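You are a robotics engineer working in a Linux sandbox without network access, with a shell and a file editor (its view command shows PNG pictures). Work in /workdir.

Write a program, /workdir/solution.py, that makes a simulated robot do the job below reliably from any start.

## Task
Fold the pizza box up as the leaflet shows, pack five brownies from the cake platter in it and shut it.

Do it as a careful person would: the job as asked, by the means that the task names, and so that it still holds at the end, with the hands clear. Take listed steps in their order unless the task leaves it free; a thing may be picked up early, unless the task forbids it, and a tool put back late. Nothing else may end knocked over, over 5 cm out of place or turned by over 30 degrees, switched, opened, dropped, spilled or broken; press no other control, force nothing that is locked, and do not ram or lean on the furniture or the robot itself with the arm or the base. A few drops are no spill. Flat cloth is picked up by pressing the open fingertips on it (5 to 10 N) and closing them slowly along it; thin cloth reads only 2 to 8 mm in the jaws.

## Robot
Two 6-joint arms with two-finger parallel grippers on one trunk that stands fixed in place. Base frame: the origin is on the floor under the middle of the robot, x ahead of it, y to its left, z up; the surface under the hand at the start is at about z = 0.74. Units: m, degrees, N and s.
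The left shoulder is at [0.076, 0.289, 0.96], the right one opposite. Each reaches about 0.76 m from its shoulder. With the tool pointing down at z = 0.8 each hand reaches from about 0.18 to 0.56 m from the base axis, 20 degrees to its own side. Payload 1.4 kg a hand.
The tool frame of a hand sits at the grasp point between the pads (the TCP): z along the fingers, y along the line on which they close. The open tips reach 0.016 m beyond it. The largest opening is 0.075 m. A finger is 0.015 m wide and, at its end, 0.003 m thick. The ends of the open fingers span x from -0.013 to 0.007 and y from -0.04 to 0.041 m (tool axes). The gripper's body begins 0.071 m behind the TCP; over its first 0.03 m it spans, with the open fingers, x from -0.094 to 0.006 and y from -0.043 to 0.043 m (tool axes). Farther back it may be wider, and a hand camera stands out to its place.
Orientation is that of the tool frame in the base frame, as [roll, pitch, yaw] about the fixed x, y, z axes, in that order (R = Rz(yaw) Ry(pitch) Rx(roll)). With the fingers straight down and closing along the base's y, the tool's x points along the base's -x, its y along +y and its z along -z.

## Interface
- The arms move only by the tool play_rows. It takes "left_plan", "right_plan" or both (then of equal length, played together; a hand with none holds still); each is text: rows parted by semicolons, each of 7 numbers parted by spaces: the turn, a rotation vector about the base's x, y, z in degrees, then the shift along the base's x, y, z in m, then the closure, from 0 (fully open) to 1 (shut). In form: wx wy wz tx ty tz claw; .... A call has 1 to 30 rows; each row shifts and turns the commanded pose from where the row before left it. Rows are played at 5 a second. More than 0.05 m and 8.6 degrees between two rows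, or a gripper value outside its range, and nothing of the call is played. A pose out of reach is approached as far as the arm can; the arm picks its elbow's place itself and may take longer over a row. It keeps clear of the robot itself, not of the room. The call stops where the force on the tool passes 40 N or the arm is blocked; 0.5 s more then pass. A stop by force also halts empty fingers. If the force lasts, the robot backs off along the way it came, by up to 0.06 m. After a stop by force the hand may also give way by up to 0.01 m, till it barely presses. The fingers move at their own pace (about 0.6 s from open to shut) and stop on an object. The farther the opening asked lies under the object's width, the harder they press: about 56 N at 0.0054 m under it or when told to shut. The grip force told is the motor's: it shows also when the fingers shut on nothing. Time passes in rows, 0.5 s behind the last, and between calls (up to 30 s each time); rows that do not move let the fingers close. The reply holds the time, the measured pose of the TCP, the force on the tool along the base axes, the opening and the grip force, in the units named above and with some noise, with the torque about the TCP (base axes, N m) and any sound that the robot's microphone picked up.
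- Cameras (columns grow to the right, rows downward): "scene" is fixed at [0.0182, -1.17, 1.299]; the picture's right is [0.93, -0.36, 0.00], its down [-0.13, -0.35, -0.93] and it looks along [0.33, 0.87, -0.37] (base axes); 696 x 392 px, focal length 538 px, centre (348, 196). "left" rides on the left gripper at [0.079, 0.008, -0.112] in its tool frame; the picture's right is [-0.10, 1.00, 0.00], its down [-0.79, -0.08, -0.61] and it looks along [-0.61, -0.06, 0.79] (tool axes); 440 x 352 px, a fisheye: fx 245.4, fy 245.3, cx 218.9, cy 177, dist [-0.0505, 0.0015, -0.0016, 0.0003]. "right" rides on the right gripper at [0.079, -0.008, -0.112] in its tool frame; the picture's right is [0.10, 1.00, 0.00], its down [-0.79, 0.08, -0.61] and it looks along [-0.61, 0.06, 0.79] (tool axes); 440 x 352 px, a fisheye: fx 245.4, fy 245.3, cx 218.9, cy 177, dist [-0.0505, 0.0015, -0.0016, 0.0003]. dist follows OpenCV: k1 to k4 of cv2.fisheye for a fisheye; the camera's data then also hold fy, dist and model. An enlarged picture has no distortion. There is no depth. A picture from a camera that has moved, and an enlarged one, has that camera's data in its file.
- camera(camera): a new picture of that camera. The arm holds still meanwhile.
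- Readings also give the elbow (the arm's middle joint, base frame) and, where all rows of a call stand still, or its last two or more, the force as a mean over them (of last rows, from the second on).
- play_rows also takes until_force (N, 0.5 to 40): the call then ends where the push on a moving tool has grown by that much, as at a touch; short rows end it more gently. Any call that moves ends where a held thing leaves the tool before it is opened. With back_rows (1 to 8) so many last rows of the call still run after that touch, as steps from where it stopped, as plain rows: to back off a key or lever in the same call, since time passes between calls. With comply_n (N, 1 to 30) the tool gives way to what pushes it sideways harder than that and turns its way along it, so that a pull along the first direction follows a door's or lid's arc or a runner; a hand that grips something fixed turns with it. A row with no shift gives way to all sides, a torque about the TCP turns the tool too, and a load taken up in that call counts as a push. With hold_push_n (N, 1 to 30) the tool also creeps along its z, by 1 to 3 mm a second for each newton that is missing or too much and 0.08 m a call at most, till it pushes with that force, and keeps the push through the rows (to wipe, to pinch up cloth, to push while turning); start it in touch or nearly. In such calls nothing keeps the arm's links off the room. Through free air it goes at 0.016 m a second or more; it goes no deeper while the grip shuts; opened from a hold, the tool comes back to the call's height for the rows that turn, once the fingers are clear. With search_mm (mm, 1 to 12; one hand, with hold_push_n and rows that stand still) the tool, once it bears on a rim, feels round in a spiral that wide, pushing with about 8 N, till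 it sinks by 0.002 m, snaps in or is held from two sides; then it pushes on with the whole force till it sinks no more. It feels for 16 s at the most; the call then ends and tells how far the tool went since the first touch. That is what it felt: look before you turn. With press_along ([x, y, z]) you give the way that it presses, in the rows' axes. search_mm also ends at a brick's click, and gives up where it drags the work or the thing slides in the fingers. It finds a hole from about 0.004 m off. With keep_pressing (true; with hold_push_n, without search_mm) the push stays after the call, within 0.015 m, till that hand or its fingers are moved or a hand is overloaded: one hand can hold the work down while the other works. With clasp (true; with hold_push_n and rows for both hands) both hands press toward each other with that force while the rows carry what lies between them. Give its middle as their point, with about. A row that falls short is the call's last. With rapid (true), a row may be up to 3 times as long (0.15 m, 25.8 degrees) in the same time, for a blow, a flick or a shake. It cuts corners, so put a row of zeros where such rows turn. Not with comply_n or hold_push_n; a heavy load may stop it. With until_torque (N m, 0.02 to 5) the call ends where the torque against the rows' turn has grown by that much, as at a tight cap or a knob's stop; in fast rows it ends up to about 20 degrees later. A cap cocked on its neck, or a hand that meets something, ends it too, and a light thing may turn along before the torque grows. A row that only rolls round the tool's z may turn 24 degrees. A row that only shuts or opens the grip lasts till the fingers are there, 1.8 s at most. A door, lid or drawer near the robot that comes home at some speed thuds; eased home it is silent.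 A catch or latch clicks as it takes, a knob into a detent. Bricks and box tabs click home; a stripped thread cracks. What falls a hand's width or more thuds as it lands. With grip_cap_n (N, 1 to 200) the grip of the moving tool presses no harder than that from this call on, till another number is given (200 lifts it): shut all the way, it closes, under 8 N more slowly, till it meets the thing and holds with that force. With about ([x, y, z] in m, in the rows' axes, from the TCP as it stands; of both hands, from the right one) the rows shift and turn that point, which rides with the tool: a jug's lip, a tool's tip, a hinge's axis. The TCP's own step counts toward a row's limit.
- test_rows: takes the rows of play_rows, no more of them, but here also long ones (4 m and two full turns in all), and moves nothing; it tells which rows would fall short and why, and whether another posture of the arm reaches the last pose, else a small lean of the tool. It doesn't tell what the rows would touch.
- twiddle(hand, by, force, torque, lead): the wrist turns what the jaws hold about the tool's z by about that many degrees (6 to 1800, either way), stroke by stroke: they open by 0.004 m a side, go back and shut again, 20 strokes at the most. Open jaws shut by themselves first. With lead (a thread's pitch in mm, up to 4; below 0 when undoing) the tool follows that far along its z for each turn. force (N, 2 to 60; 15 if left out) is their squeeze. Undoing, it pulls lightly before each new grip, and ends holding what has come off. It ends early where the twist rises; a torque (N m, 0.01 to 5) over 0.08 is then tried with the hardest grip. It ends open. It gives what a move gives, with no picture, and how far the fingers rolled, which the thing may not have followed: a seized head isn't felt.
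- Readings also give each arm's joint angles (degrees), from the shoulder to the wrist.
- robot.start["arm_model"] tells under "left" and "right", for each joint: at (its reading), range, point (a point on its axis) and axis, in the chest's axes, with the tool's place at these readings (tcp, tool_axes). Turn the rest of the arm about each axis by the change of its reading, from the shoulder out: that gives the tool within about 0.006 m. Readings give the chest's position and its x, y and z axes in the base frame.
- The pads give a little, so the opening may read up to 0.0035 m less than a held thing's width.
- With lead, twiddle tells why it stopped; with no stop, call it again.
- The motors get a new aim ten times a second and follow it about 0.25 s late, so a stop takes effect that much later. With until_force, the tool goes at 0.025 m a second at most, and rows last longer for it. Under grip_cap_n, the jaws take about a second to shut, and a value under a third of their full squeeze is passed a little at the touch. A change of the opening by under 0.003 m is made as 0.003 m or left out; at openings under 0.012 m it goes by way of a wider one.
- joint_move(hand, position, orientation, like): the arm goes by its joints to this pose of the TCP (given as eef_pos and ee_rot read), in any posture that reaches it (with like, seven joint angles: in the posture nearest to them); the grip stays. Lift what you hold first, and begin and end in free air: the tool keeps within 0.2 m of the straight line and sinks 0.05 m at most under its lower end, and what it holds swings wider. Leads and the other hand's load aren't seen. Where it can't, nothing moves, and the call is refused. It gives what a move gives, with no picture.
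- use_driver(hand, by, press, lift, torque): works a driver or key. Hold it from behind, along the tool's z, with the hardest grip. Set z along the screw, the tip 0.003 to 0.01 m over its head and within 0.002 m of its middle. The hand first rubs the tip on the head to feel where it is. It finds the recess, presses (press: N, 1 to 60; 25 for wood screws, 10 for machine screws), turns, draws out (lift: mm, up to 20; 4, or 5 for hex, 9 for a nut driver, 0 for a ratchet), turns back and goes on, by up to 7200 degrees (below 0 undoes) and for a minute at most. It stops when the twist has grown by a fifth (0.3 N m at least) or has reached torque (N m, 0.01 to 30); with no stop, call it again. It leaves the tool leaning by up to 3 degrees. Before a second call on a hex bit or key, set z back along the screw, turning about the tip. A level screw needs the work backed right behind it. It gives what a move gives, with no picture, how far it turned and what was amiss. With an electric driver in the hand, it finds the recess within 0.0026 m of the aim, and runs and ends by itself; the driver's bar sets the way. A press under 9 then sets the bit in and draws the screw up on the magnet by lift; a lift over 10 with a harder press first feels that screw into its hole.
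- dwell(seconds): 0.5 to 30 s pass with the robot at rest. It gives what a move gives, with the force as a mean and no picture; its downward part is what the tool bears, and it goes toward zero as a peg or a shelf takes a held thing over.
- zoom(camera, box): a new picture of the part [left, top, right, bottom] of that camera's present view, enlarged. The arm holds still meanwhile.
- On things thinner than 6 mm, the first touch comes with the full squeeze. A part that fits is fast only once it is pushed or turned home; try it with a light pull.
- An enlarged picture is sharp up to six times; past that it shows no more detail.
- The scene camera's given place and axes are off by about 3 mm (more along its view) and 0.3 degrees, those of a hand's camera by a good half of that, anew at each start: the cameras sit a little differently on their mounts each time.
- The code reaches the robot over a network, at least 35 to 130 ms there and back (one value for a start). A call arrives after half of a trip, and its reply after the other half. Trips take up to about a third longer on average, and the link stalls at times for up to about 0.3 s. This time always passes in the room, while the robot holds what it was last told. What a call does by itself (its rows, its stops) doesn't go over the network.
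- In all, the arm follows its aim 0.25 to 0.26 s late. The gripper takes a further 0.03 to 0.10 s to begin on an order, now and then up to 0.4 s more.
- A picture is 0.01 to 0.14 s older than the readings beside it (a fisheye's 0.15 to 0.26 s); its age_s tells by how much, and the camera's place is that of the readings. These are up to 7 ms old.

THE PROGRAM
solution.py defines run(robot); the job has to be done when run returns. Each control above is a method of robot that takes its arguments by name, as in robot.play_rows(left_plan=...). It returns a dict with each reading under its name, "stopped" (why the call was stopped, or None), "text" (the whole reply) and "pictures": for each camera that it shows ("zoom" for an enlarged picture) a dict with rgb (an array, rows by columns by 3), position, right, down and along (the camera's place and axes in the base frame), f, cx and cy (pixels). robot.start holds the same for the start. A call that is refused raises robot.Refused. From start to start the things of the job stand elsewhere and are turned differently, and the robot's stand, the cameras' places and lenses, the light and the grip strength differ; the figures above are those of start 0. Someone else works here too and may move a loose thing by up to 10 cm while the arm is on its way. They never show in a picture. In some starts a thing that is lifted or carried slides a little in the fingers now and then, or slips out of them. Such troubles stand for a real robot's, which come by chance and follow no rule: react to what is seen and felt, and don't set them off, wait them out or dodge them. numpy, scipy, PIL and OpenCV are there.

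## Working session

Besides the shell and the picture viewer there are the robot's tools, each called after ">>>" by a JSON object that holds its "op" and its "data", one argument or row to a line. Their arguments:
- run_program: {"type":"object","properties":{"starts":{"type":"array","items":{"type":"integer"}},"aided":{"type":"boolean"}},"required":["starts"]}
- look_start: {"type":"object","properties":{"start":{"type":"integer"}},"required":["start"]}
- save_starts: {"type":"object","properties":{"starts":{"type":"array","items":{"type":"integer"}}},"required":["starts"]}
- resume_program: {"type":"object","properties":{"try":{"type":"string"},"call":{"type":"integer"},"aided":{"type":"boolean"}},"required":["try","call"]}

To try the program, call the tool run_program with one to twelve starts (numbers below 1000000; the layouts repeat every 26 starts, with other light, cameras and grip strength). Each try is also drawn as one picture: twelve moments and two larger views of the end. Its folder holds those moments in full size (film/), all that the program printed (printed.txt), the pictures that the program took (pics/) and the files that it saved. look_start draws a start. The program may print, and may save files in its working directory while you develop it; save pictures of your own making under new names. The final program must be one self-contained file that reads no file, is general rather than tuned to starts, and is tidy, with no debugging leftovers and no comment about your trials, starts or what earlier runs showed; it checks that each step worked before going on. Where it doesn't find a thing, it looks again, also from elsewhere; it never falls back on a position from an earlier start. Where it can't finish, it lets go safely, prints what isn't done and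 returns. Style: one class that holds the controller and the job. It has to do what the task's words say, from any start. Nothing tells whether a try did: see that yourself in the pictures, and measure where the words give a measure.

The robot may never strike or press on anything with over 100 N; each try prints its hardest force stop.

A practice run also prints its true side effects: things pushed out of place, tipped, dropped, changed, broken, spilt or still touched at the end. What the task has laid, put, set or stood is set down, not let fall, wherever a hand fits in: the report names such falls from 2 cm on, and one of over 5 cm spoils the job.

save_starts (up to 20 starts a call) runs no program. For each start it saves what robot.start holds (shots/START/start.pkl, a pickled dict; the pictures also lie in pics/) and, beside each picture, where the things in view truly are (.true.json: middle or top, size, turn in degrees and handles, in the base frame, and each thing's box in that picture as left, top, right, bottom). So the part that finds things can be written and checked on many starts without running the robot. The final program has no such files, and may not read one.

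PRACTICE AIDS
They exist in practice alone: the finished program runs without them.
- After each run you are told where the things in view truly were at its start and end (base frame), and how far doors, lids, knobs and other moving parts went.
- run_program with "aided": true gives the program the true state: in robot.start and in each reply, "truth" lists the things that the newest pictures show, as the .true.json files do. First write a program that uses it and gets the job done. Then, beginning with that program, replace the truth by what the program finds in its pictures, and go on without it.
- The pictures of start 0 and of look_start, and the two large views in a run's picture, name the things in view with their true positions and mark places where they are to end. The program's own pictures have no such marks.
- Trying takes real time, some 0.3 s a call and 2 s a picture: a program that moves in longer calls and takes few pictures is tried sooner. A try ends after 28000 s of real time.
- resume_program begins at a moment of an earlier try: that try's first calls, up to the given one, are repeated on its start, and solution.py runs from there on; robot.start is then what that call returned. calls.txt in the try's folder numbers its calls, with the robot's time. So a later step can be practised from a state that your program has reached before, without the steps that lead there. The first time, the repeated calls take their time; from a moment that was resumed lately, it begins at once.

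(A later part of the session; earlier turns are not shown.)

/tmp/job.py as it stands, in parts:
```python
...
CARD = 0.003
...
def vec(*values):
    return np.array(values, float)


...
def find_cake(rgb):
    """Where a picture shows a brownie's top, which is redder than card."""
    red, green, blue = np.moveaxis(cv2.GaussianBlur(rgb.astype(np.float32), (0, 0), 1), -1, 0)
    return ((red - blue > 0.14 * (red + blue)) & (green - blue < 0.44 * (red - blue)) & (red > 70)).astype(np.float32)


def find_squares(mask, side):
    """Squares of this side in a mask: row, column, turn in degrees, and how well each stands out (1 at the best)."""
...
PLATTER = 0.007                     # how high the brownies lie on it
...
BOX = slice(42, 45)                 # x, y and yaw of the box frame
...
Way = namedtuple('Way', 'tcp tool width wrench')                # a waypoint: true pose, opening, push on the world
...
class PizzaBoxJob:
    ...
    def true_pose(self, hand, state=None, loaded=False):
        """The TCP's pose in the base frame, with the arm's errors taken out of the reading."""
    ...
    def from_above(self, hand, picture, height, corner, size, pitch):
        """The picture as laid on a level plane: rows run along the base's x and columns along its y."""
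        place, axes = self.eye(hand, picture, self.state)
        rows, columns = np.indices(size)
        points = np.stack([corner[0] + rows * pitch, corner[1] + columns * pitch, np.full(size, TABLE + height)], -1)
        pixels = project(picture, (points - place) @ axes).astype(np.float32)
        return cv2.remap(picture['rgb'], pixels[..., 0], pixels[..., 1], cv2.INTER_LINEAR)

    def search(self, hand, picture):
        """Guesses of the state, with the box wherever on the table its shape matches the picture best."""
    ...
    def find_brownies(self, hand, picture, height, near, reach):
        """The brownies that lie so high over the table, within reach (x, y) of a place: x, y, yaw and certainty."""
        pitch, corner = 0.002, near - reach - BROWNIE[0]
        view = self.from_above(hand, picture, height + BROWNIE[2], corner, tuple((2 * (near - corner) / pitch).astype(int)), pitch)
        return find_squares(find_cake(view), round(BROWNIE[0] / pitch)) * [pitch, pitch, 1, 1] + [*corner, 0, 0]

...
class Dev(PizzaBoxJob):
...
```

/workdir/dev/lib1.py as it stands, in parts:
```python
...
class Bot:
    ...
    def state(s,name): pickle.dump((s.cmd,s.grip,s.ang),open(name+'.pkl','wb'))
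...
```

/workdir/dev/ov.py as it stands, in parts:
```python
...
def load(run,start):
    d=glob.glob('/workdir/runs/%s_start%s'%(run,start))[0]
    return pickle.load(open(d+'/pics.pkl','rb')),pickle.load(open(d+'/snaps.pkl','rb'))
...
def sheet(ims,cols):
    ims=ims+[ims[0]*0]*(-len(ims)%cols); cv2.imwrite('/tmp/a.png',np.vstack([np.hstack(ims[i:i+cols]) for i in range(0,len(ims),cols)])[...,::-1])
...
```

>>> {"op": "run_program", "data": {
  "starts": [27,28,32,34,35,38],
  "aided": true
}}

```text
start 27: the program ran to its end; ended at 361 s after 214 calls; force stops 0; side effects: none; picture: runs/091_start27/film.png
truly, at the start (base frame, m): pizza box middle [0.325, -0.022, 0.741], turned 175.0 degrees; brownie middle [0.565, 0.005, 0.757], turned -91.0 degrees; pizza box inside top [0.325, -0.024, 0.743], turned 175.0 degrees; brownie middle [0.564, 0.083, 0.757], turned -92.0 degrees; brownie middle [0.566, -0.072, 0.757], turned -88.0 degrees; brownie middle [0.566, 0.16, 0.757], turned -87.0 degrees; brownie middle [0.565, -0.15, 0.757], turned -87.0 degrees; pizza box back wall middle [0.314, -0.149, 0.741], turned to -0.0 degrees (shut 90.0, open 0.0); pizza box right front ear middle [0.214, 0.115, 0.741], turned to -0.0 degrees (shut 90.0, open 0.0); pizza box front wall middle [0.336, 0.105, 0.741], turned to -0.0 degrees (shut 90.0, open 0.0); pizza box wall top middle [0.338, 0.133, 0.741], turned to -0.0 degrees (shut 90.0, open 0.0); pizza box lid middle [0.304, -0.27, 0.741], turned to 0.0 degrees (shut 90.0, open 0.0); pizza box right back ear middle [0.193, -0.138, 0.741], turned to 0.0 degrees (shut 90.0, open 0.0); pizza box inner wall middle [0.341, 0.162, 0.741], turned to 0.0 degrees (shut 90.0, open 0.0); pizza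 box right side middle [0.203, -0.012, 0.741], turned to 0.0 degrees (shut 90.0, open 0.0); pizza box right lid wing middle [0.192, -0.264, 0.741], turned to 0.0 degrees (shut 90.0, open 0.0)
truly, at the end (base frame, m): pizza box middle [0.325, -0.022, 0.741], turned 175.0 degrees; brownie middle [0.569, 0.007, 0.757], turned -89.0 degrees; pizza box inside top [0.325, -0.024, 0.743], turned 175.0 degrees; brownie middle [0.572, 0.08, 0.757], turned -90.0 degrees; brownie middle [0.571, -0.082, 0.757], turned -89.0 degrees; brownie middle [0.572, 0.164, 0.757], turned -89.0 degrees; brownie middle [0.57, -0.147, 0.757], turned -88.0 degrees; pizza box left front ear middle [0.457, 0.094, 0.741], turned to -0.0 degrees (shut 90.0, open 0.0); pizza box leaflet middle [0.702, 0.061, 0.873], turned -90.0 degrees; cake platter middle [0.567, 0.009, 0.743], turned -90.0 degrees; pizza box inner wall middle [0.341, 0.162, 0.741], turned to 0.0 degrees (shut 90.0, open 0.0); pizza box wall top middle [0.338, 0.133, 0.741], turned to -0.0 degrees (shut 90.0, open 0.0); pizza box front wall middle [0.336, 0.105, 0.741], turned to -0.0 degrees (shut 90.0, open 0.0); pizza box left side middle [0.447, -0.033, 0.741], turned to 0.0 degrees (shut 90.0, open 0.0); pizza box lid flap middle [0.294, -0.388, 0.741], turned to 0.0 degrees (shut 90.0, open 0.0); pizza box lid middle [0.304, -0.27, 0.741], turned to 0.0 degrees (shut 90.0, open 0.0)
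truly, parts that move: pizza box back wall turns from 90 (shut) to 0 (open) degrees: -0 at the start, -0 to -0 on the way, -0 at the end; pizza box right front ear turns from 90 (shut) to 0 (open) degrees: -0 at the start, -0 to -0 on the way, -0 at the end; pizza box front wall turns from 90 (shut) to 0 (open) degrees: -0 at the start, -0 to -0 on the way, -0 at the end; pizza box wall top turns from 90 (shut) to 0 (open) degrees: -0 at the start, -0 to -0 on the way, -0 at the end; pizza box lid turns from 90 (shut) to 0 (open) degrees: 0 at the start, 0 to 0 on the way, 0 at the end; pizza box right back ear turns from 90 (shut) to 0 (open) degrees: 0 at the start, 0 to 0 on the way, 0 at the end; pizza box inner wall turns from 90 (shut) to 0 (open) degrees: 0 at the start, 0 to 0 on the way, 0 at the end; pizza box right side turns from 90 (shut) to 0 (open) degrees: 0 at the start, 0 to 0 on the way, 0 at the end
stage1 #17 t21; MARK end #214 t361 ;

start 28: the program ran to its end; ended at 378 s after 214 calls; force stops 0; side effects: none; picture: runs/091_start28/film.png
truly, at the start (base frame, m): pizza box middle [0.351, -0.021, 0.741], turned 173.0 degrees; brownie middle [0.563, -0.164, 0.757], turned -88.0 degrees; pizza box inside top [0.351, -0.023, 0.743], turned 173.0 degrees; brownie middle [0.562, 0.069, 0.757], turned -87.0 degrees; brownie middle [0.562, -0.086, 0.757], turned -91.0 degrees; brownie middle [0.562, -0.241, 0.757], turned -87.0 degrees; brownie middle [0.561, -0.009, 0.757], turned -92.0 degrees; pizza box right front ear middle [0.246, 0.12, 0.741], turned to -0.0 degrees (shut 90.0, open 0.0); pizza box right side middle [0.23, -0.006, 0.741], turned to 0.0 degrees (shut 90.0, open 0.0); pizza box front wall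 middle [0.367, 0.105, 0.741], turned to -0.0 degrees (shut 90.0, open 0.0); pizza box lid flap middle [0.305, -0.385, 0.741], turned to 0.0 degrees (shut 90.0, open 0.0); pizza box wall top middle [0.371, 0.134, 0.741], turned to -0.0 degrees (shut 90.0, open 0.0); pizza box inner wall middle [0.374, 0.162, 0.741], turned to 0.0 degrees (shut 90.0, open 0.0); pizza box right back ear middle [0.214, -0.132, 0.741], turned to 0.0 degrees (shut 90.0, open 0.0); pizza box right lid wing middle [0.208, -0.258, 0.741], turned to 0.0 degrees (shut 90.0, open 0.0); pizza box lid middle [0.32, -0.269, 0.741], turned to 0.0 degrees (shut 90.0, open 0.0)
truly, at the end (base frame, m): pizza box middle [0.351, -0.021, 0.741], turned 173.0 degrees; brownie middle [0.571, -0.161, 0.757], turned -89.0 degrees; pizza box inside top [0.351, -0.023, 0.743], turned 173.0 degrees; brownie middle [0.566, 0.068, 0.757], turned -90.0 degrees; brownie middle [0.566, -0.085, 0.757], turned -89.0 degrees; brownie middle [0.564, -0.244, 0.757], turned -89.0 degrees; brownie middle [0.564, -0.01, 0.757], turned -89.0 degrees; pizza box left front ear middle [0.488, 0.09, 0.741], turned to -0.0 degrees (shut 90.0, open 0.0); pizza box left side middle [0.473, -0.037, 0.741], turned to 0.0 degrees (shut 90.0, open 0.0); pizza box leaflet middle [0.698, -0.045, 0.873], turned -90.0 degrees; cake platter middle [0.562, -0.087, 0.743], turned -90.0 degrees; pizza box front wall middle [0.367, 0.105, 0.741], turned to -0.0 degrees (shut 90.0, open 0.0); pizza box wall top middle [0.371, 0.134, 0.741], turned to -0.0 degrees (shut 90.0, open 0.0); pizza box inner wall middle [0.374, 0.162, 0.741], turned to 0.0 degrees (shut 90.0, open 0.0); pizza box lid flap middle [0.305, -0.385, 0.741], turned to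 0.0 degrees (shut 90.0, open 0.0); pizza box left back ear middle [0.456, -0.162, 0.741], turned to 0.0 degrees (shut 90.0, open 0.0)
truly, parts that move: pizza box right front ear turns from 90 (shut) to 0 (open) degrees: -0 at the start, -0 to -0 on the way, -0 at the end; pizza box right side turns from 90 (shut) to 0 (open) degrees: 0 at the start, 0 to 0 on the way, 0 at the end; pizza box front wall turns from 90 (shut) to 0 (open) degrees: -0 at the start, -0 to -0 on the way, -0 at the end; pizza box lid flap turns from 90 (shut) to 0 (open) degrees: 0 at the start, 0 to 0 on the way, 0 at the end; pizza box wall top turns from 90 (shut) to 0 (open) degrees: -0 at the start, -0 to -0 on the way, -0 at the end; pizza box inner wall turns from 90 (shut) to 0 (open) degrees: 0 at the start, 0 to 0 on the way, 0 at the end; pizza box right back ear turns from 90 (shut) to 0 (open) degrees: 0 at the start, 0 to 0 on the way, 0 at the end; pizza box right lid wing turns from 90 (shut) to 0 (open) degrees: 0 at the start, 0 to 0 on the way, 0 at the end
stage1 #17 t22; MARK end #214 t378 ;

start 32: the program ran to its end; ended at 373 s after 221 calls; force stops 0; side effects: none; picture: runs/091_start32/film.png
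truly, at the start (base frame, m): pizza box middle [0.28, -0.1, 0.741], turned -169.0 degrees; brownie middle [0.515, -0.095, 0.757], turned -91.0 degrees; pizza box inside top [0.28, -0.102, 0.743], turned -169.0 degrees; brownie middle [0.514, -0.017, 0.757], turned -92.0 degrees; brownie middle [0.516, 0.06, 0.757], turned -87.0 degrees; brownie middle [0.515, -0.25, 0.757], turned -87.0 degrees; brownie middle [0.516, -0.172, 0.757], turned -88.0 degrees; pizza box inner wall middle [0.244, 0.081, 0.741], turned to 0.0 degrees (shut 90.0, open 0.0); pizza box wall top middle [0.249, 0.053, 0.741], turned to -0.0 degrees (shut 90.0, open 0.0); pizza box front wall middle [0.255, 0.025, 0.741], turned to -0.0 degrees (shut 90.0, open 0.0); pizza box left front ear middle [0.375, 0.049, 0.741], turned to -0.0 degrees (shut 90.0, open 0.0); pizza box back wall middle [0.305, -0.225, 0.741], turned to -0.0 degrees (shut 90.0, open 0.0); pizza box right front ear middle [0.135, 0.001, 0.741], turned to -0.0 degrees (shut 90.0, open 0.0); pizza box lid middle [0.329, -0.344, 0.741], turned to 0.0 degrees (shut 90.0, open 0.0); pizza box right back ear middle [0.185, -0.248, 0.741], turned to 0.0 degrees (shut 90.0, open 0.0); pizza box left back ear middle [0.424, -0.2, 0.741], turned to 0.0 degrees (shut 90.0, open 0.0)
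truly, at the end (base frame, m): pizza box middle [0.28, -0.1, 0.741], turned -169.0 degrees; brownie middle [0.517, -0.098, 0.757], turned -91.0 degrees; pizza box inside top [0.28, -0.102, 0.743], turned -169.0 degrees; brownie middle [0.513, -0.018, 0.757], turned -90.0 degrees; brownie middle [0.522, 0.058, 0.757], turned -92.0 degrees; brownie middle [0.52, -0.25, 0.757], turned -90.0 degrees; brownie middle [0.518, -0.176, 0.757], turned -91.0 degrees; pizza box left front ear middle [0.375, 0.049, 0.741], turned to -0.0 degrees (shut 90.0, open 0.0); pizza box leaflet middle [0.653, -0.037, 0.873], turned -90.0 degrees; cake platter middle [0.517, -0.098, 0.743], turned -90.0 degrees; pizza box left side middle [0.4, -0.076, 0.741], turned to 0.0 degrees (shut 90.0, open 0.0); pizza box lid flap middle [0.351, -0.46, 0.741], turned to 0.0 degrees (shut 90.0, open 0.0); pizza box lid middle [0.329, -0.344, 0.741], turned to 0.0 degrees (shut 90.0, open 0.0); pizza box right lid wing middle [0.219, -0.37, 0.741], turned to 0.0 degrees (shut 90.0, open 0.0); pizza box front wall middle [0.255, 0.025, 0.741], turned to -0.0 degrees (shut 90.0, open 0.0); pizza box wall top middle [0.249, 0.053, 0.741], turned to -0.0 degrees (shut 90.0, open 0.0)
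truly, parts that move: pizza box inner wall turns from 90 (shut) to 0 (open) degrees: 0 at the start, 0 to 0 on the way, 0 at the end; pizza box wall top turns from 90 (shut) to 0 (open) degrees: -0 at the start, -0 to -0 on the way, -0 at the end; pizza box front wall turns from 90 (shut) to 0 (open) degrees: -0 at the start, -0 to -0 on the way, -0 at the end; pizza box left front ear turns from 90 (shut) to 0 (open) degrees: -0 at the start, -0 to -0 on the way, -0 at the end; pizza box back wall turns from 90 (shut) to 0 (open) degrees: -0 at the start, -0 to -0 on the way, -0 at the end; pizza box right front ear turns from 90 (shut) to 0 (open) degrees: -0 at the start, -0 to -0 on the way, -0 at the end; pizza box lid turns from 90 (shut) to 0 (open) degrees: 0 at the start, 0 to 0 on the way, 0 at the end; pizza box right back ear turns from 90 (shut) to 0 (open) degrees: 0 at the start, 0 to 0 on the way, 0 at the end
stage1 #17 t21; MARK end #221 t373 ;

start 34: the program ran to its end; ended at 358 s after 219 calls; force stops 0; side effects: none; picture: runs/091_start34/film.png
truly, at the start (base frame, m): pizza box middle [0.287, -0.085, 0.741], turned 171.0 degrees; brownie middle [0.514, -0.017, 0.757], turned -92.0 degrees; pizza box inside top [0.286, -0.087, 0.743], turned 171.0 degrees; brownie middle [0.515, -0.095, 0.757], turned -91.0 degrees; brownie middle [0.516, 0.06, 0.757], turned -87.0 degrees; brownie middle [0.516, -0.172, 0.757], turned -88.0 degrees; brownie middle [0.515, -0.25, 0.757], turned -87.0 degrees; pizza box wall top middle [0.311, 0.069, 0.741], turned to -0.0 degrees (shut 90.0, open 0.0); pizza box front wall middle [0.306, 0.04, 0.741], turned to -0.0 degrees (shut 90.0, open 0.0); pizza box inner wall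 middle [0.315, 0.097, 0.741], turned to 0.0 degrees (shut 90.0, open 0.0); pizza box right front ear middle [0.186, 0.06, 0.741], turned to -0.0 degrees (shut 90.0, open 0.0); pizza box back wall middle [0.267, -0.211, 0.741], turned to -0.0 degrees (shut 90.0, open 0.0); pizza box left back ear middle [0.387, -0.23, 0.741], turned to 0.0 degrees (shut 90.0, open 0.0); pizza box lid middle [0.248, -0.332, 0.741], turned to 0.0 degrees (shut 90.0, open 0.0); pizza box left front ear middle [0.427, 0.022, 0.741], turned to -0.0 degrees (shut 90.0, open 0.0); pizza box right side middle [0.166, -0.066, 0.741], turned to 0.0 degrees (shut 90.0, open 0.0)
truly, at the end (base frame, m): pizza box middle [0.287, -0.085, 0.741], turned 171.0 degrees; brownie middle [0.516, -0.016, 0.757], turned -90.0 degrees; pizza box inside top [0.286, -0.087, 0.743], turned 171.0 degrees; brownie middle [0.516, -0.095, 0.757], turned -90.0 degrees; brownie middle [0.52, 0.06, 0.757], turned -91.0 degrees; brownie middle [0.518, -0.172, 0.757], turned -90.0 degrees; brownie middle [0.517, -0.249, 0.757], turned -90.0 degrees; pizza box left front ear middle [0.427, 0.022, 0.741], turned to -0.0 degrees (shut 90.0, open 0.0); pizza box leaflet middle [0.651, -0.026, 0.873], turned -91.0 degrees; cake platter middle [0.516, -0.095, 0.743], turned -90.0 degrees; pizza box inner wall middle [0.315, 0.097, 0.741], turned to 0.0 degrees (shut 90.0, open 0.0); pizza box wall top middle [0.311, 0.069, 0.741], turned to -0.0 degrees (shut 90.0, open 0.0); pizza box left side middle [0.407, -0.104, 0.741], turned to 0.0 degrees (shut 90.0, open 0.0); pizza box front wall middle [0.306, 0.04, 0.741], turned to -0.0 degrees (shut 90.0, open 0.0); pizza box lid flap middle [0.229, -0.448, 0.741], turned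 to 0.0 degrees (shut 90.0, open 0.0); pizza box left lid wing middle [0.358, -0.352, 0.741], turned to 0.0 degrees (shut 90.0, open 0.0)
truly, parts that move: pizza box wall top turns from 90 (shut) to 0 (open) degrees: -0 at the start, -0 to -0 on the way, -0 at the end; pizza box front wall turns from 90 (shut) to 0 (open) degrees: -0 at the start, -0 to -0 on the way, -0 at the end; pizza box inner wall turns from 90 (shut) to 0 (open) degrees: 0 at the start, 0 to 0 on the way, 0 at the end; pizza box right front ear turns from 90 (shut) to 0 (open) degrees: -0 at the start, -0 to -0 on the way, -0 at the end; pizza box back wall turns from 90 (shut) to 0 (open) degrees: -0 at the start, -0 to -0 on the way, -0 at the end; pizza box left back ear turns from 90 (shut) to 0 (open) degrees: 0 at the start, 0 to 0 on the way, 0 at the end; pizza box lid turns from 90 (shut) to 0 (open) degrees: 0 at the start, 0 to 0 on the way, 0 at the end; pizza box left front ear turns from 90 (shut) to 0 (open) degrees: -0 at the start, -0 to -0 on the way, -0 at the end
stage1 #19 t22; MARK end #219 t358 ;

start 35: the program ran to its end; ended at 378 s after 216 calls; force stops 0; side effects: brownie broken; brownie broken; picture: runs/091_start35/film.png
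truly, at the start (base frame, m): pizza box middle [0.357, 0.06, 0.741], turned -178.0 degrees; brownie middle [0.565, 0.055, 0.757], turned -91.0 degrees; pizza box inside top [0.357, 0.058, 0.743], turned -178.0 degrees; brownie middle [0.564, 0.133, 0.757], turned -92.0 degrees; brownie middle [0.565, -0.1, 0.757], turned -87.0 degrees; brownie middle [0.566, -0.022, 0.757], turned -88.0 degrees; brownie middle [0.566, 0.21, 0.757], turned -87.0 degrees; pizza box front wall middle [0.352, 0.187, 0.741], turned to -0.0 degrees (shut 90.0, open 0.0); pizza box right front ear middle [0.23, 0.183, 0.741], turned to -0.0 degrees (shut 90.0, open 0.0); pizza box wall top middle [0.351, 0.216, 0.741], turned to -0.0 degrees (shut 90.0, open 0.0); pizza box inner wall middle [0.35, 0.244, 0.741], turned to 0.0 degrees (shut 90.0, open 0.0); pizza box right side middle [0.235, 0.055, 0.741], turned to 0.0 degrees (shut 90.0, open 0.0); pizza box lid flap middle [0.372, -0.306, 0.741], turned to 0.0 degrees (shut 90.0, open 0.0); pizza box left front ear middle [0.474, 0.192, 0.741], turned to -0.0 degrees (shut 90.0, open 0.0); pizza box left side middle [0.479, 0.065, 0.741], turned to 0.0 degrees (shut 90.0, open 0.0); pizza box back wall middle [0.362, -0.067, 0.741], turned to -0.0 degrees (shut 90.0, open 0.0)
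truly, at the end (base frame, m): pizza box middle [0.357, 0.06, 0.741], turned -178.0 degrees; brownie middle [0.569, 0.054, 0.757], turned -90.0 degrees; pizza box inside top [0.357, 0.058, 0.743], turned -178.0 degrees; brownie middle [0.567, 0.132, 0.757], turned -90.0 degrees; brownie middle [0.568, -0.101, 0.757], turned -90.0 degrees; brownie middle [0.569, -0.021, 0.757], turned -90.0 degrees; brownie middle [0.574, 0.21, 0.757], turned -90.0 degrees; pizza box left front ear middle [0.474, 0.192, 0.741], turned to -0.0 degrees (shut 90.0, open 0.0); pizza box leaflet middle [0.698, 0.105, 0.873], turned -90.0 degrees; cake platter middle [0.565, 0.055, 0.743], turned -90.0 degrees; pizza box left side middle [0.479, 0.065, 0.741], turned to 0.0 degrees (shut 90.0, open 0.0); pizza box wall top middle [0.351, 0.216, 0.741], turned to -0.0 degrees (shut 90.0, open 0.0); pizza box front wall middle [0.352, 0.187, 0.741], turned to -0.0 degrees (shut 90.0, open 0.0); pizza box inner wall middle [0.35, 0.244, 0.741], turned to 0.0 degrees (shut 90.0, open 0.0); pizza box lid flap middle [0.372, -0.306, 0.741], turned to 0.0 degrees (shut 90.0, open 0.0); pizza box left back ear middle [0.484, -0.062, 0.741], turned to 0.0 degrees (shut 90.0, open 0.0)
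truly, parts that move: pizza box front wall turns from 90 (shut) to 0 (open) degrees: -0 at the start, -0 to -0 on the way, -0 at the end; pizza box right front ear turns from 90 (shut) to 0 (open) degrees: -0 at the start, -0 to -0 on the way, -0 at the end; pizza box wall top turns from 90 (shut) to 0 (open) degrees: -0 at the start, -0 to -0 on the way, -0 at the end; pizza box inner wall turns from 90 (shut) to 0 (open) degrees: 0 at the start, 0 to 0 on the way, 0 at the end; pizza box right side turns from 90 (shut) to 0 (open) degrees: 0 at the start, 0 to 0 on the way, 0 at the end; pizza box lid flap turns from 90 (shut) to 0 (open) degrees: 0 at the start, 0 to 0 on the way, 0 at the end; pizza box left front ear turns from 90 (shut) to 0 (open) degrees: -0 at the start, -0 to -0 on the way, -0 at the end; pizza box left side turns from 90 (shut) to 0 (open) degrees: 0 at the start, 0 to 0 on the way, 0 at the end
stage1 #17 t21; MARK end #216 t378 ;

start 38: the program ran to its end; ended at 367 s after 219 calls; force stops 0; side effects: brownie broken; picture: runs/091_start38/film.png
truly, at the start (base frame, m): pizza box middle [0.377, 0.054, 0.741], turned -174.0 degrees; brownie middle [0.566, 0.21, 0.757], turned -87.0 degrees; pizza box inside top [0.377, 0.052, 0.743], turned -174.0 degrees; brownie middle [0.564, 0.132, 0.757], turned -92.0 degrees; brownie middle [0.566, -0.023, 0.757], turned -88.0 degrees; brownie middle [0.565, -0.1, 0.757], turned -87.0 degrees; brownie middle [0.565, 0.055, 0.757], turned -91.0 degrees; pizza box right back ear middle [0.268, -0.084, 0.741], turned to 0.0 degrees (shut 90.0, open 0.0); pizza box right lid wing middle [0.29, -0.209, 0.741], turned to 0.0 degrees (shut 90.0, open 0.0); pizza box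 back wall middle [0.389, -0.073, 0.741], turned to -0.0 degrees (shut 90.0, open 0.0); pizza box lid middle [0.401, -0.194, 0.741], turned to 0.0 degrees (shut 90.0, open 0.0); pizza box right side middle [0.255, 0.042, 0.741], turned to 0.0 degrees (shut 90.0, open 0.0); pizza box lid flap middle [0.413, -0.311, 0.741], turned to 0.0 degrees (shut 90.0, open 0.0); pizza box inner wall middle [0.359, 0.237, 0.741], turned to 0.0 degrees (shut 90.0, open 0.0); pizza box left back ear middle [0.511, -0.06, 0.741], turned to 0.0 degrees (shut 90.0, open 0.0); pizza box left lid wing middle [0.513, -0.187, 0.741], turned to 0.0 degrees (shut 90.0, open 0.0)
truly, at the end (base frame, m): pizza box middle [0.377, 0.054, 0.741], turned -174.0 degrees; brownie middle [0.577, 0.209, 0.757], turned -88.0 degrees; pizza box inside top [0.377, 0.052, 0.743], turned -174.0 degrees; brownie middle [0.567, 0.135, 0.757], turned -89.0 degrees; brownie middle [0.57, -0.022, 0.757], turned -87.0 degrees; brownie middle [0.571, -0.103, 0.757], turned -87.0 degrees; brownie middle [0.568, 0.056, 0.757], turned -88.0 degrees; pizza box left front ear middle [0.486, 0.193, 0.741], turned to -0.0 degrees (shut 90.0, open 0.0); pizza box leaflet middle [0.698, 0.105, 0.873], turned -90.0 degrees; pizza box left side middle [0.498, 0.066, 0.741], turned to 0.0 degrees (shut 90.0, open 0.0); cake platter middle [0.565, 0.056, 0.743], turned -90.0 degrees; pizza box front wall middle [0.364, 0.18, 0.741], turned to -0.0 degrees (shut 90.0, open 0.0); pizza box wall top middle [0.361, 0.209, 0.741], turned to -0.0 degrees (shut 90.0, open 0.0); pizza box inner wall middle [0.359, 0.237, 0.741], turned to 0.0 degrees (shut 90.0, open 0.0); pizza box lid flap middle [0.413, -0.311, 0.741], turned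 to 0.0 degrees (shut 90.0, open 0.0); pizza box left back ear middle [0.511, -0.06, 0.741], turned to 0.0 degrees (shut 90.0, open 0.0)
truly, parts that move: pizza box right back ear turns from 90 (shut) to 0 (open) degrees: 0 at the start, 0 to 0 on the way, 0 at the end; pizza box right lid wing turns from 90 (shut) to 0 (open) degrees: 0 at the start, 0 to 0 on the way, 0 at the end; pizza box back wall turns from 90 (shut) to 0 (open) degrees: -0 at the start, -0 to -0 on the way, -0 at the end; pizza box lid turns from 90 (shut) to 0 (open) degrees: 0 at the start, 0 to 0 on the way, 0 at the end; pizza box right side turns from 90 (shut) to 0 (open) degrees: 0 at the start, 0 to 0 on the way, 0 at the end; pizza box lid flap turns from 90 (shut) to 0 (open) degrees: 0 at the start, 0 to 0 on the way, 0 at the end; pizza box inner wall turns from 90 (shut) to 0 (open) degrees: 0 at the start, 0 to 0 on the way, 0 at the end; pizza box left back ear turns from 90 (shut) to 0 (open) degrees: 0 at the start, 0 to 0 on the way, 0 at the end
stage1 #17 t24; MARK end #219 t367 ;
```

```bash
cd /workdir; for s in 27 28 32 34 35 38; do echo == $s; grep GRIP runs/091_start$s/log.txt | cut -c6-; done
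```

```text
== 27
r 46.1/2.8 43.6/1.4 44.6/0.4S 44.6/1.3 45.0/0.9 45.0/0.4 45.0/0.1 45.4/0.1 44.6/0.6 44.6/0.9 45.0/0.1 45.0/0.5 45.0/1.1 44.3/0.0 44.6/0.3 44.6/0.2
r 44.6/1.6 44.6/0.9 42.8/2.2 42.8/0.7 42.8/1.4 44.6/0.9 44.6/1.0 44.6/0.9 44.3/0.4 44.6/0.8 44.6/1.0 44.6/0.8 44.6/0.9 44.6/0.7 44.6/1.1 44.6/0.8
r 43.6/2.8 38.2/5.5S 44.6/1.0 44.6/1.1 45.0/0.8 44.3/0.1 44.6/0.7 44.6/1.2 45.0/1.3 45.7/0.1 45.0/1.1 44.3/0.1 44.6/0.8 44.6/0.6 45.0/0.8 45.7/0.1
l 44.3/1.8 43.6/2.3 44.6/1.0S 44.6/0.9S 44.6/0.4 44.6/0.6 44.6/1.3 44.6/0.3 44.6/0.3 44.6/0.8 44.6/0.5 44.6/0.0 45.0/0.4 45.7/0.0 44.6/1.1 44.3/0.6
l 42.5/6.2 44.6/0.1 44.6/0.6 44.6/0.2 44.6/0.5 44.6/0.9 44.3/0.4 44.6/0.8 44.6/0.8 44.6/0.6 44.6/0.7 45.0/0.6 44.3/0.1 44.6/0.7 44.6/0.4 44.6/0.5
== 28
r 43.6/2.6S 43.6/2.0S 43.9/2.5S 45.4/1.7 43.9/2.6S 45.0/1.1 44.6/1.6S 42.5/2.5S 41.0/6.4S 43.6/1.7S 43.6/1.6 44.3/1.6 43.6/1.1 43.9/1.5 44.3/1.6 43.6/1.3
r 45.0/1.1 45.0/2.4S 43.6/2.8S 44.3/3.2S 45.0/1.7 41.8/2.7S 45.0/1.2 45.0/0.1S 45.4/1.3 41.8/2.6S 43.2/5.5S 45.0/1.1 44.6/0.2S 45.0/0.6 41.8/3.1S 45.0/0.8
r 43.6/2.4 42.5/3.4S 43.9/1.3S 43.6/1.1 43.6/1.1 44.6/0.8S 43.9/0.7 43.9/0.8 44.3/0.2 43.6/0.7 43.6/0.9 44.6/0.1S 45.0/0.1 43.9/0.9 45.0/0.1 43.6/1.0
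r 45.0/0.0S 45.0/0.3 45.4/0.9 44.6/1.0 43.6/1.0 44.6/0.6S 43.9/0.9 45.0/0.9 44.3/0.5 43.6/0.9 43.6/0.8 42.8/1.4 45.0/0.6 44.3/0.5 43.6/0.8 43.6/1.0
l 44.6/2.3S 45.0/1.1 41.8/3.4S 42.1/3.5S 44.6/1.6S 45.0/0.1 42.8/1.4S 44.6/0.9S 44.3/0.9 43.6/1.2 43.6/1.2 45.0/0.9 45.0/1.7 45.4/1.0 43.2/2.4 44.3/1.2
== 32
r 48.3/0.5 46.5/0.8 43.9/2.2 46.9/0.8 47.1/0.3 46.2/1.0 43.5/2.0 46.7/0.9 43.1/2.2 42.8/2.8 46.0/1.1 46.9/0.4 46.0/1.0 41.6/3.1 44.3/7.7 42.9/2.4
r 48.3/0.8 47.1/1.9 47.7/1.0 46.2/0.3 47.9/3.5 46.5/2.7 47.7/1.6 46.9/0.8 46.7/2.6 47.3/2.6 46.9/1.9 47.3/1.0 47.5/0.6 47.1/1.3 47.5/1.2 47.1/2.9
r 45.6/2.0 47.3/2.4 47.9/2.4 47.3/2.9 47.9/3.0 46.4/2.2 43.5/2.6 46.0/2.2 46.2/1.6 46.4/1.5 47.9/2.3 47.3/2.2 44.6/1.6 47.3/1.9 46.5/2.4 46.9/2.1
r 47.3/1.0 47.9/0.6 47.3/1.0 47.7/1.3 47.1/1.2 47.7/1.3 47.3/1.3 48.1/0.1 47.7/1.1 47.1/2.4 43.5/2.9 47.1/1.8 43.9/1.9 47.3/1.4 43.3/1.9 47.7/0.5
l 44.3/1.4 42.2/3.2 42.2/3.3 42.0/3.4 46.2/0.7 46.2/0.4 42.8/2.5 46.0/0.8 42.6/2.6 45.8/1.0 46.0/0.3 46.2/1.1 46.4/1.8 46.5/2.3 44.8/1.1 47.1/1.5
== 34
r 46.7/1.2 46.7/0.5 47.0/0.5 43.2/2.1S 46.4/1.2 46.7/0.7 46.7/0.8 46.1/0.9 47.3/0.9 46.4/1.0 43.8/1.8 42.6/2.2S 45.8/1.3 46.1/0.9 46.1/0.6 46.1/0.2
r 61.2/1.0 42.0/3.4S 46.7/2.9 46.1/3.1 46.7/2.8 47.3/2.7 47.6/2.5 47.3/2.7 47.6/2.8 47.3/2.9 47.6/3.3 46.1/2.6 47.6/2.6 47.3/2.3 47.6/2.9 47.0/2.4
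r 47.0/1.0 42.6/3.1S 46.1/2.4 46.7/1.6 46.1/2.5 47.6/2.7 47.0/2.3 47.6/3.1 47.0/1.8 46.4/2.7 46.1/2.9 46.4/2.7 47.0/2.8 47.6/2.4 47.8/2.6 47.3/2.7
r 43.2/2.3S 46.7/2.4 47.0/3.0 46.4/1.9 47.0/2.8 46.4/2.6 46.1/2.9 46.7/2.5 47.0/2.5 46.4/2.9 46.7/2.3 46.4/2.8 47.0/2.1 46.4/2.4 46.7/2.8 46.4/2.9
l 45.5/1.3 46.7/1.5 44.4/2.4 44.9/2.0 45.5/1.9 45.2/2.2 47.3/1.2 45.2/2.5 45.5/1.8 43.8/2.1S 45.8/1.2 46.1/1.6 43.5/2.3S 45.8/0.9 45.8/0.8 46.1/0.3
== 35
r 46.0/0.6 46.4/0.8 46.4/0.7 42.9/2.0S 46.0/0.9 41.7/3.2S 46.0/0.2 42.1/3.0S 36.7/8.0S 41.7/1.1 41.7/1.3 42.1/0.9 43.3/0.1 42.1/0.3 42.5/1.5 42.5/0.7
r 47.2/1.6 47.6/0.9 45.6/0.8 47.2/0.5 47.2/0.6 46.4/1.6 47.6/0.9 42.9/1.8S 43.3/2.4S 42.1/2.9S 43.7/2.1S 43.3/2.5S 41.7/3.0S 46.0/1.0 41.7/2.9S 46.0/0.7
l 45.2/1.1 43.7/1.5 42.5/2.6S 46.0/0.8 46.0/0.9 42.5/2.1S 45.6/0.3 46.0/0.0 46.0/0.7 42.1/4.8S 42.5/0.7 42.5/0.8 41.7/1.3 44.1/0.8 43.3/0.9 42.1/1.4
l 43.7/1.5 45.6/1.1 46.0/0.7 46.0/0.4 46.0/1.1 46.4/0.3 46.4/0.5 42.9/2.1S 46.0/0.5 46.0/0.4 42.5/2.7S 42.9/2.4S 46.0/0.9 42.5/3.2S 42.9/2.4S 46.0/0.6
l 42.5/2.0S 42.1/2.5S 42.9/2.5S 43.3/2.0S 45.6/0.6 44.9/14.7S 46.0/0.7 42.5/2.2S 44.1/2.2 42.5/2.2S 42.9/1.9S 46.0/0.9 46.0/0.6 46.4/0.4 46.4/0.7 46.4/0.2
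== 38
r 42.6/3.0S 43.3/2.5 42.8/2.3S 42.6/2.4S 43.1/2.4S 42.7/2.5S 42.4/2.9S 43.0/2.0S 42.6/2.6S 43.1/2.7 42.8/2.3S 42.6/2.7S 43.1/2.2S 42.6/2.7S 43.1/1.6 42.7/2.5S
r 43.3/1.7 44.7/1.5 42.6/3.0S 43.1/12.0S 42.6/2.4S 44.0/2.4S 42.6/2.6S 44.0/2.8S 42.8/1.7S 44.5/1.0 38.5/3.9S 41.2/1.1 43.3/0.8 41.0/1.3 43.1/0.5 43.4/0.5
l 44.4/2.2 43.1/2.5S 42.7/2.6S 42.6/2.8S 46.1/2.8 46.8/2.7 46.2/2.8 46.5/2.0 46.2/2.8 46.8/2.1 46.3/3.0 47.9/3.1 46.3/2.6 46.9/2.7 46.3/2.6 46.9/2.4
l 42.8/3.1S 42.8/2.9S 42.8/2.3 43.0/2.9S 43.8/2.4 43.5/2.8 43.3/2.8 43.1/3.1 43.7/2.3 43.4/2.9 44.0/2.2 42.7/2.7S 42.6/2.7S 42.4/2.2S 43.0/2.8S 43.5/1.9
l 43.1/2.7S 43.5/2.1 42.3/2.6S 42.8/2.4S 43.4/1.7 43.0/2.4S 43.5/2.0 43.1/2.3S 42.7/2.2S 42.6/2.9S 43.1/2.3S 42.7/2.6S 43.3/1.7 42.8/2.4S 42.6/2.5S 42.3/3.0S
```

```bash
cd /workdir; cat runs/090_start29/pics/330_right.json | head -c 700; echo; cat dev/ov.py | head -30; python3 - <<'EOF'
import pickle
T=pickle.load(open('/workdir/runs/090_start29/trace.pkl','rb'))
print([(n,k['camera'][0]) for n,name,k,r in T if name=='camera'])
EOF
```

```text
{"position": [0.4784, -0.1381, 0.8633], "right": [-0.1513, 0.9838, -0.0959], "down": [0.3044, 0.1386, 0.9424], "along": [0.9405, 0.1134, -0.3205], "f": 245.4, "cx": 218.9, "cy": 177.0, "fy": 245.3, "dist": [-0.0505, 0.0015, -0.0016, 0.0003], "model": "fisheye", "age_s": 0.224}
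# ov.py RUN START CALL[,CALL..] [cols] [scale]: re-run observe on the logged pictures and draw the outline -> /tmp/a.png
import sys,pickle,glob; sys.path.insert(0,'/tmp')
from job import *
def load(run,start):
    d=glob.glob('/workdir/runs/%s_start%s'%(run,start))[0]
    return pickle.load(open(d+'/pics.pkl','rb')),pickle.load(open(d+'/snaps.pkl','rb'))
def mk(p,S):
    j=PizzaBoxJob.__new__(PizzaBoxJob); j.__dict__.update(pickle.loads(S[max(S)]))
    j.state,j.spread,j.reading,j.sighted=p['state'].copy(),p['spread'].copy(),p['reading'],set(p['sighted']); j.aim={h:Way(*w) for h,w in p['aim'].items()}
    pad(j); return j
def draw(j,p,k=1.5,text=''):
    im=cv2.resize(p['pic']['rgb'],None,fx=k,fy=k); place,axes=j.eye_in_box(p['hand'],p['pic'],j.state)
    _,pt,_,_,bare=outline_from(fold_blank(j.state[FOLDS]),place)
    for q,b in zip(project(p['pic'],(pt-place)@axes),bare): cv2.circle(im,tuple(np.round((q+.5)*k).astype(int).tolist()),1,(255,0,0) if b else (0,0,255),-1)
    cv2.putText(im,text,(4,14),0,0.5,(0,255,0),1); return im
def sheet(ims,cols):
    ims=ims+[ims[0]*0]*(-len(ims)%cols); cv2.imwrite('/tmp/a.png',np.vstack([np.hstack(ims[i:i+cols]) for i in range(0,len(ims),cols)])[...,::-1])
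if __name__=='__main__':
    P,S=load(*sys.argv[1:3]); ims=[]
    for n in map(int,sys.argv[3].split(',')):
        p=min(P,key=lambda p:abs(p['n']-n)); j=mk(p,S); ok=j.observe(p['hand'],p['pic']); ims.append(draw(j,p,float(sys.argv[5]) if len(sys.argv)>5 else 1.2,'%d %s'%(p['n'],ok)))
    sheet(ims,int(sys.argv[4]) if len(sys.argv)>4 else 3)
[(230, 'r'), (242, 'l'), (252, 'l'), (254, 'l'), (257, 'r'), (259, 'r'), (262, 'r'), (264, 'r'), (281, 'r'), (283, 'r'), (285, 'r'), (287, 'r'), (289, 'r'), (291, 'r'), (293, 'r'), (295, 'r'), (297, 'r'), (299, 'r'), (301, 'r'), (303, 'r'), (305, 'r'), (307, 'r'), (310, 'l'), (312, 'l'), (330, 'l'), (332, 'l'), (335, 'l'), (350, 'l'), (352, 'l'), (354, 'l'), (357, 'r'), (359, 'r'), (361, 'r'), (363, 'r'), (378, 'r'), (380, 'r'), (384, 'r'), (401, 'r'), (404, 'l'), (406, 'l'), (409, 'r'), (411, 'r')]
```

```bash
cd /workdir; cat > /tmp/pc.py <<'EOF'
import sys,json,glob,os; sys.path.insert(0,'/workdir/dev')
from ov import *
def shots(run,st):
    """(call, hand, job, picture) for each camera call"""
    d='/workdir/runs/%s_start%s/'%(run,st)
    T=pickle.load(open(d+'trace.pkl','rb')); S=[pickle.loads(v) for v in pickle.load(open(d+'snaps.pkl','rb')).values()]
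    C=[(n,k['camera'],r) for n,name,k,r in T if name=='camera']
    F=sorted(f for f in glob.glob(d+'pics/*.png') if 'scene' not in f); F=F[len(F)-len(C):]
    for (n,h,r),f in zip(C,F):
        s=max((s for s in S if s['n']<n),key=lambda s:s['n'],default=None)
        if s is None or h not in s['gain']: continue
        j=Dev.__new__(Dev); j.__dict__.update(s); j.aim={a:Way(*w) for a,w in s['aim'].items()}; j.out=sys.stdout
        p={k:np.array(v) if isinstance(v,list) else v for k,v in json.load(open(f[:-4]+'.json')).items()}
        p['rgb']=np.clip(cv2.imread(f)[...,::-1]*j.gain[h],0,255).astype(np.uint8)
        yield n,h,j,p
EOF
cat > /tmp/v1.py <<'EOF'
from pc import *
ims=[]
for n,h,j,p in shots('090',29):
    if n in (262,264,283,285,287,289,295,297,299,301,310,312,330,350,378,401):
        inb=n in (330,350,378,401)
        tip=j.true_pose(h)[0]; near=j.state[BOX][:2] if inb else vec(0.61,tip[1]); z=CARD if inb else PLATTER
        view=j.from_above(h,p,z+0.02,near-0.11,(110,110),0.002); m=find_cake(view)
        f=j.find_brownies(h,p,z,near,vec(0.1,0.1)); print(n,h,(f*[1e3,1e3,1,100]).round().tolist())
        im=cv2.resize(np.hstack([view,(m*255).astype(np.uint8)[...,None].repeat(3,2)]),None,fx=1.7,fy=1.7); cv2.putText(im,str(n),(4,14),0,0.5,(0,255,0),1); ims.append(im)
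sheet(ims,4)
EOF
cd /tmp; python3 v1.py
```

```text
262 right [[608.0, -122.0, 0.0, 87.0], [606.0, -198.0, 0.0, 82.0], [607.0, -60.0, 0.0, 52.0]]
264 right [[605.0, -122.0, 0.0, 84.0], [605.0, -197.0, 0.0, 68.0], [603.0, -57.0, 0.0, 64.0]]
283 right [[604.0, -49.0, 0.0, 83.0], [603.0, 20.0, 0.0, 75.0], [607.0, -123.0, 0.0, 63.0]]
285 right [[600.0, 20.0, 0.0, 83.0], [602.0, -50.0, 0.0, 80.0], [606.0, -124.0, 0.0, 47.0]]
287 right [[608.0, -48.0, 0.0, 85.0], [610.0, -123.0, 6.0, 73.0], [607.0, 20.0, 0.0, 73.0]]
289 right [[606.0, -48.0, 0.0, 79.0], [604.0, 20.0, 0.0, 75.0]]
295 right [[603.0, -122.0, 0.0, 86.0], [602.0, -48.0, 0.0, 85.0], [603.0, 99.0, 0.0, 82.0], [601.0, 26.0, 0.0, 82.0]]
297 right [[598.0, 98.0, 0.0, 85.0], [597.0, 24.0, 0.0, 75.0], [601.0, -121.0, 0.0, 72.0]]
299 right [[606.0, -124.0, 0.0, 86.0], [604.0, 27.0, 0.0, 83.0], [605.0, -48.0, 0.0, 81.0], [606.0, 92.0, 0.0, 68.0]]
301 right [[601.0, 98.0, 0.0, 88.0], [600.0, 26.0, 0.0, 75.0], [604.0, -121.0, 0.0, 74.0]]
310 left [[607.0, 31.0, 0.0, 92.0], [609.0, -45.0, 0.0, 91.0], [607.0, 108.0, 0.0, 88.0], [610.0, -118.0, 0.0, 84.0]]
312 left [[609.0, -45.0, 0.0, 90.0], [607.0, 108.0, 0.0, 88.0], [606.0, 31.0, 0.0, 87.0], [610.0, -114.0, 0.0, 77.0]]
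330 left [[335.0, 77.0, 0.0, 88.0]]
350 left [[337.0, 77.0, 0.0, 88.0], [262.0, 63.0, 0.0, 77.0]]
378 right [[270.0, 73.0, 0.0, 91.0], [340.0, 117.0, 0.0, 75.0], [338.0, 63.0, 0.0, 68.0]]
401 right [[270.0, 62.0, 0.0, 91.0], [338.0, 106.0, 0.0, 77.0], [336.0, 55.0, 0.0, 74.0]]
```

View /tmp/a.png

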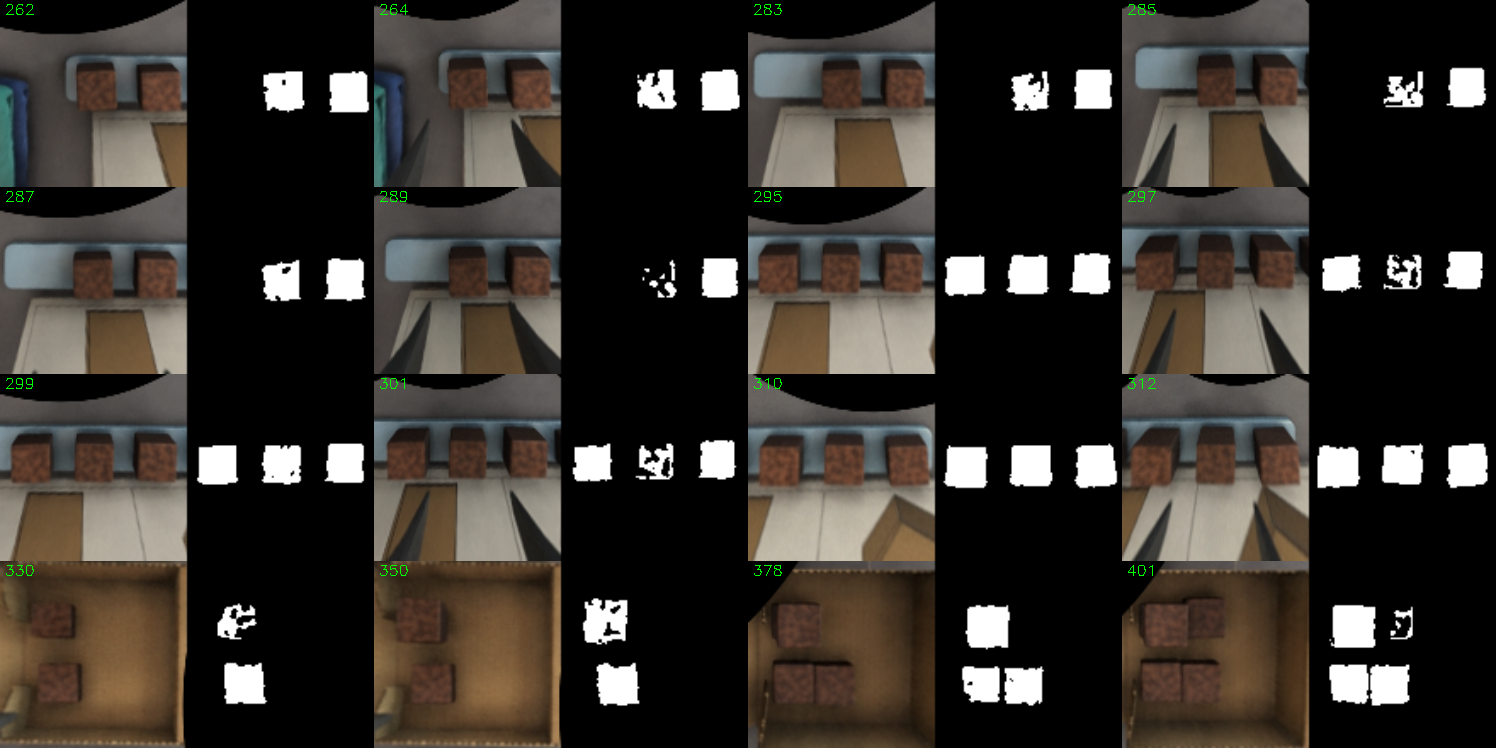

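```bash
cd /tmp; cat > /tmp/v2.py <<'EOF'
from pc import *
V=[]
for run,st in [(g.split('/')[-1][:3],int(g.split('start')[-1])) for g in sorted(glob.glob('/workdir/runs/08[67]_start*')+glob.glob('/workdir/runs/09[01]_start*'))]:
    try: L=open('/workdir/runs/%s_start%d/log.txt'%(run,st)).read()
    except: continue
    for n,h,j,p in shots(run,st):
        m=re.search(r'\n#%d t\d+ (\w+)'%(n-1),L)
        if not m or m.group(1) not in ('pick','look_in','grip_exp'): continue
        inb=m.group(1)=='look_in'
        tip=j.true_pose(h)[0]; near=j.state[BOX][:2] if inb else vec(j.platter_edge+0.035,tip[1]); z=CARD if inb else PLATTER
        V.append((run,st,n,inb,j.from_above(h,p,z+0.02,near-0.11,(110,110),0.002)))
pickle.dump(V,open('/tmp/V.pkl','wb')); print(len(V),sum(v[3] for v in V))
for v in V:
    if v[:2]==('090',29) and v[2] in (289,297,330,401):
        r0,c0={289:(52,54),297:(52,55),330:(35,31),401:(32,48)}[v[2]]
        P=cv2.GaussianBlur(v[4].astype(np.float32),(0,0),1)
        for name,Q in (('top',P[r0-8:r0+8,c0-7:c0+7]),('side',P[r0-18:r0-15,c0-7:c0+7]),('bg',P[60:90,70:90])):
            R,G,B=Q.reshape(-1,3).T; print(v[2],name,np.percentile(R,[5,50,95]).round(),(np.percentile((R-B)/(R+B),[5,50,95])*100).round(),(np.percentile((G-B)/(R-B),[5,50,95])*100).round())
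EOF
python3 v2.py
```

```text
379 83
289 top [54. 65. 71.] [33. 35. 37.] [31. 33. 34.]
289 side [26. 29. 39.] [-10.   0.  16.] [-23.  31. 107.]
289 bg [ 28.  78. 106.] [ 4. 17. 33.] [37. 55. 78.]
297 top [63. 71. 79.] [20. 32. 34.] [31. 32. 37.]
297 side [32. 35. 39.] [21. 22. 24.] [25. 29. 33.]
297 bg [ 31. 137. 156.] [5. 6. 8.] [58. 69. 76.]
330 top [62. 70. 78.] [34. 38. 40.] [30. 32. 34.]
330 side [63. 67. 71.] [35. 35. 36.] [49. 51. 52.]
330 bg [104. 129. 144.] [35. 36. 37.] [49. 52. 53.]
401 top [54. 62. 71.] [27. 29. 31.] [28. 30. 32.]
401 side [50. 57. 64.] [33. 34. 35.] [49. 49. 50.]
401 bg [ 62.  89. 110.] [34. 35. 36.] [48. 50. 51.]
```

```bash
cd /tmp; cat > /tmp/v4.py <<'EOF'
from pc import *
V=pickle.load(open('/tmp/V.pkl','rb'))
def cake(rgb,k,win,lo):
    red, green, blue = np.moveaxis(cv2.GaussianBlur(rgb.astype(np.float32), (0, 0), 1), -1, 0)
    hue=(red - blue > 0.14 * (red + blue)) & (green - blue < 0.44 * (red - blue))
    return (hue & (red > np.clip(k*cv2.dilate(cv2.blur(red*hue,(5,5)),np.ones((win,win))),lo,70))).astype(np.float32)
def ev(f):
    R=[find_squares(f(v[4]),24) for v in V]
    return [r[(np.abs(r[:,:2]-55).max(1)<38)] for r in R]
old=ev(find_cake)
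for name,f in [('old',find_cake)]+[(str(a),partial(cake,k=a[0],win=a[1],lo=a[2])) for a in ((0.62,25,38),(0.7,25,38),(0.7,17,42),(0.66,31,35))]:
    R=ev(f); c=np.concatenate([r[:,3] for r in R]); d=[]
    for a,b in zip(old,R):
        for x in a[a[:,3]>0.8]:
            if len(b): d.append((b[np.linalg.norm(b[:,:2]-x[:2],axis=1).argmin(),:2]-x[:2])*2)
    d=np.array(d); print(name,len(c),(c>0.6).sum(),np.percentile(c*100,[1,5,20,50]).round(),d.mean(0),np.abs(d).max(0))
f=partial(cake,k=0.66,win=31,lo=35); R=ev(f)
bad=sorted(range(len(V)),key=lambda i:R[i][:,3].min() if len(R[i]) else 0)[:24]; ims=[]
for i in bad:
    v=V[i]; im=cv2.resize(np.hstack([v[4],(f(v[4])*255).astype(np.uint8)[...,None].repeat(3,2)]),None,fx=1.5,fy=1.5); cv2.putText(im,'%s %s %s %s'%(*v[:3],(R[i][:,3]*100).round().astype(int)),(4,14),0,0.45,(0,255,0),1); ims.append(im)
sheet(ims,4)
EOF
python3 v4.py
```

```text
old 626 618 [58. 66. 77. 86.] [0. 0.] [0. 0.]
(0.62, 25, 38) 636 631 [60. 68. 78. 87.] [-0.1 -0. ] [1.2 1.5]
(0.7, 25, 38) 634 627 [60. 68. 78. 86.] [-0. -0.] [1.2 0.8]
(0.7, 17, 42) 634 628 [60. 68. 78. 87.] [-0. -0.] [1.1 0.7]
(0.66, 31, 35) 634 629 [60. 68. 78. 87.] [-0. -0.] [1.2 1. ]
```

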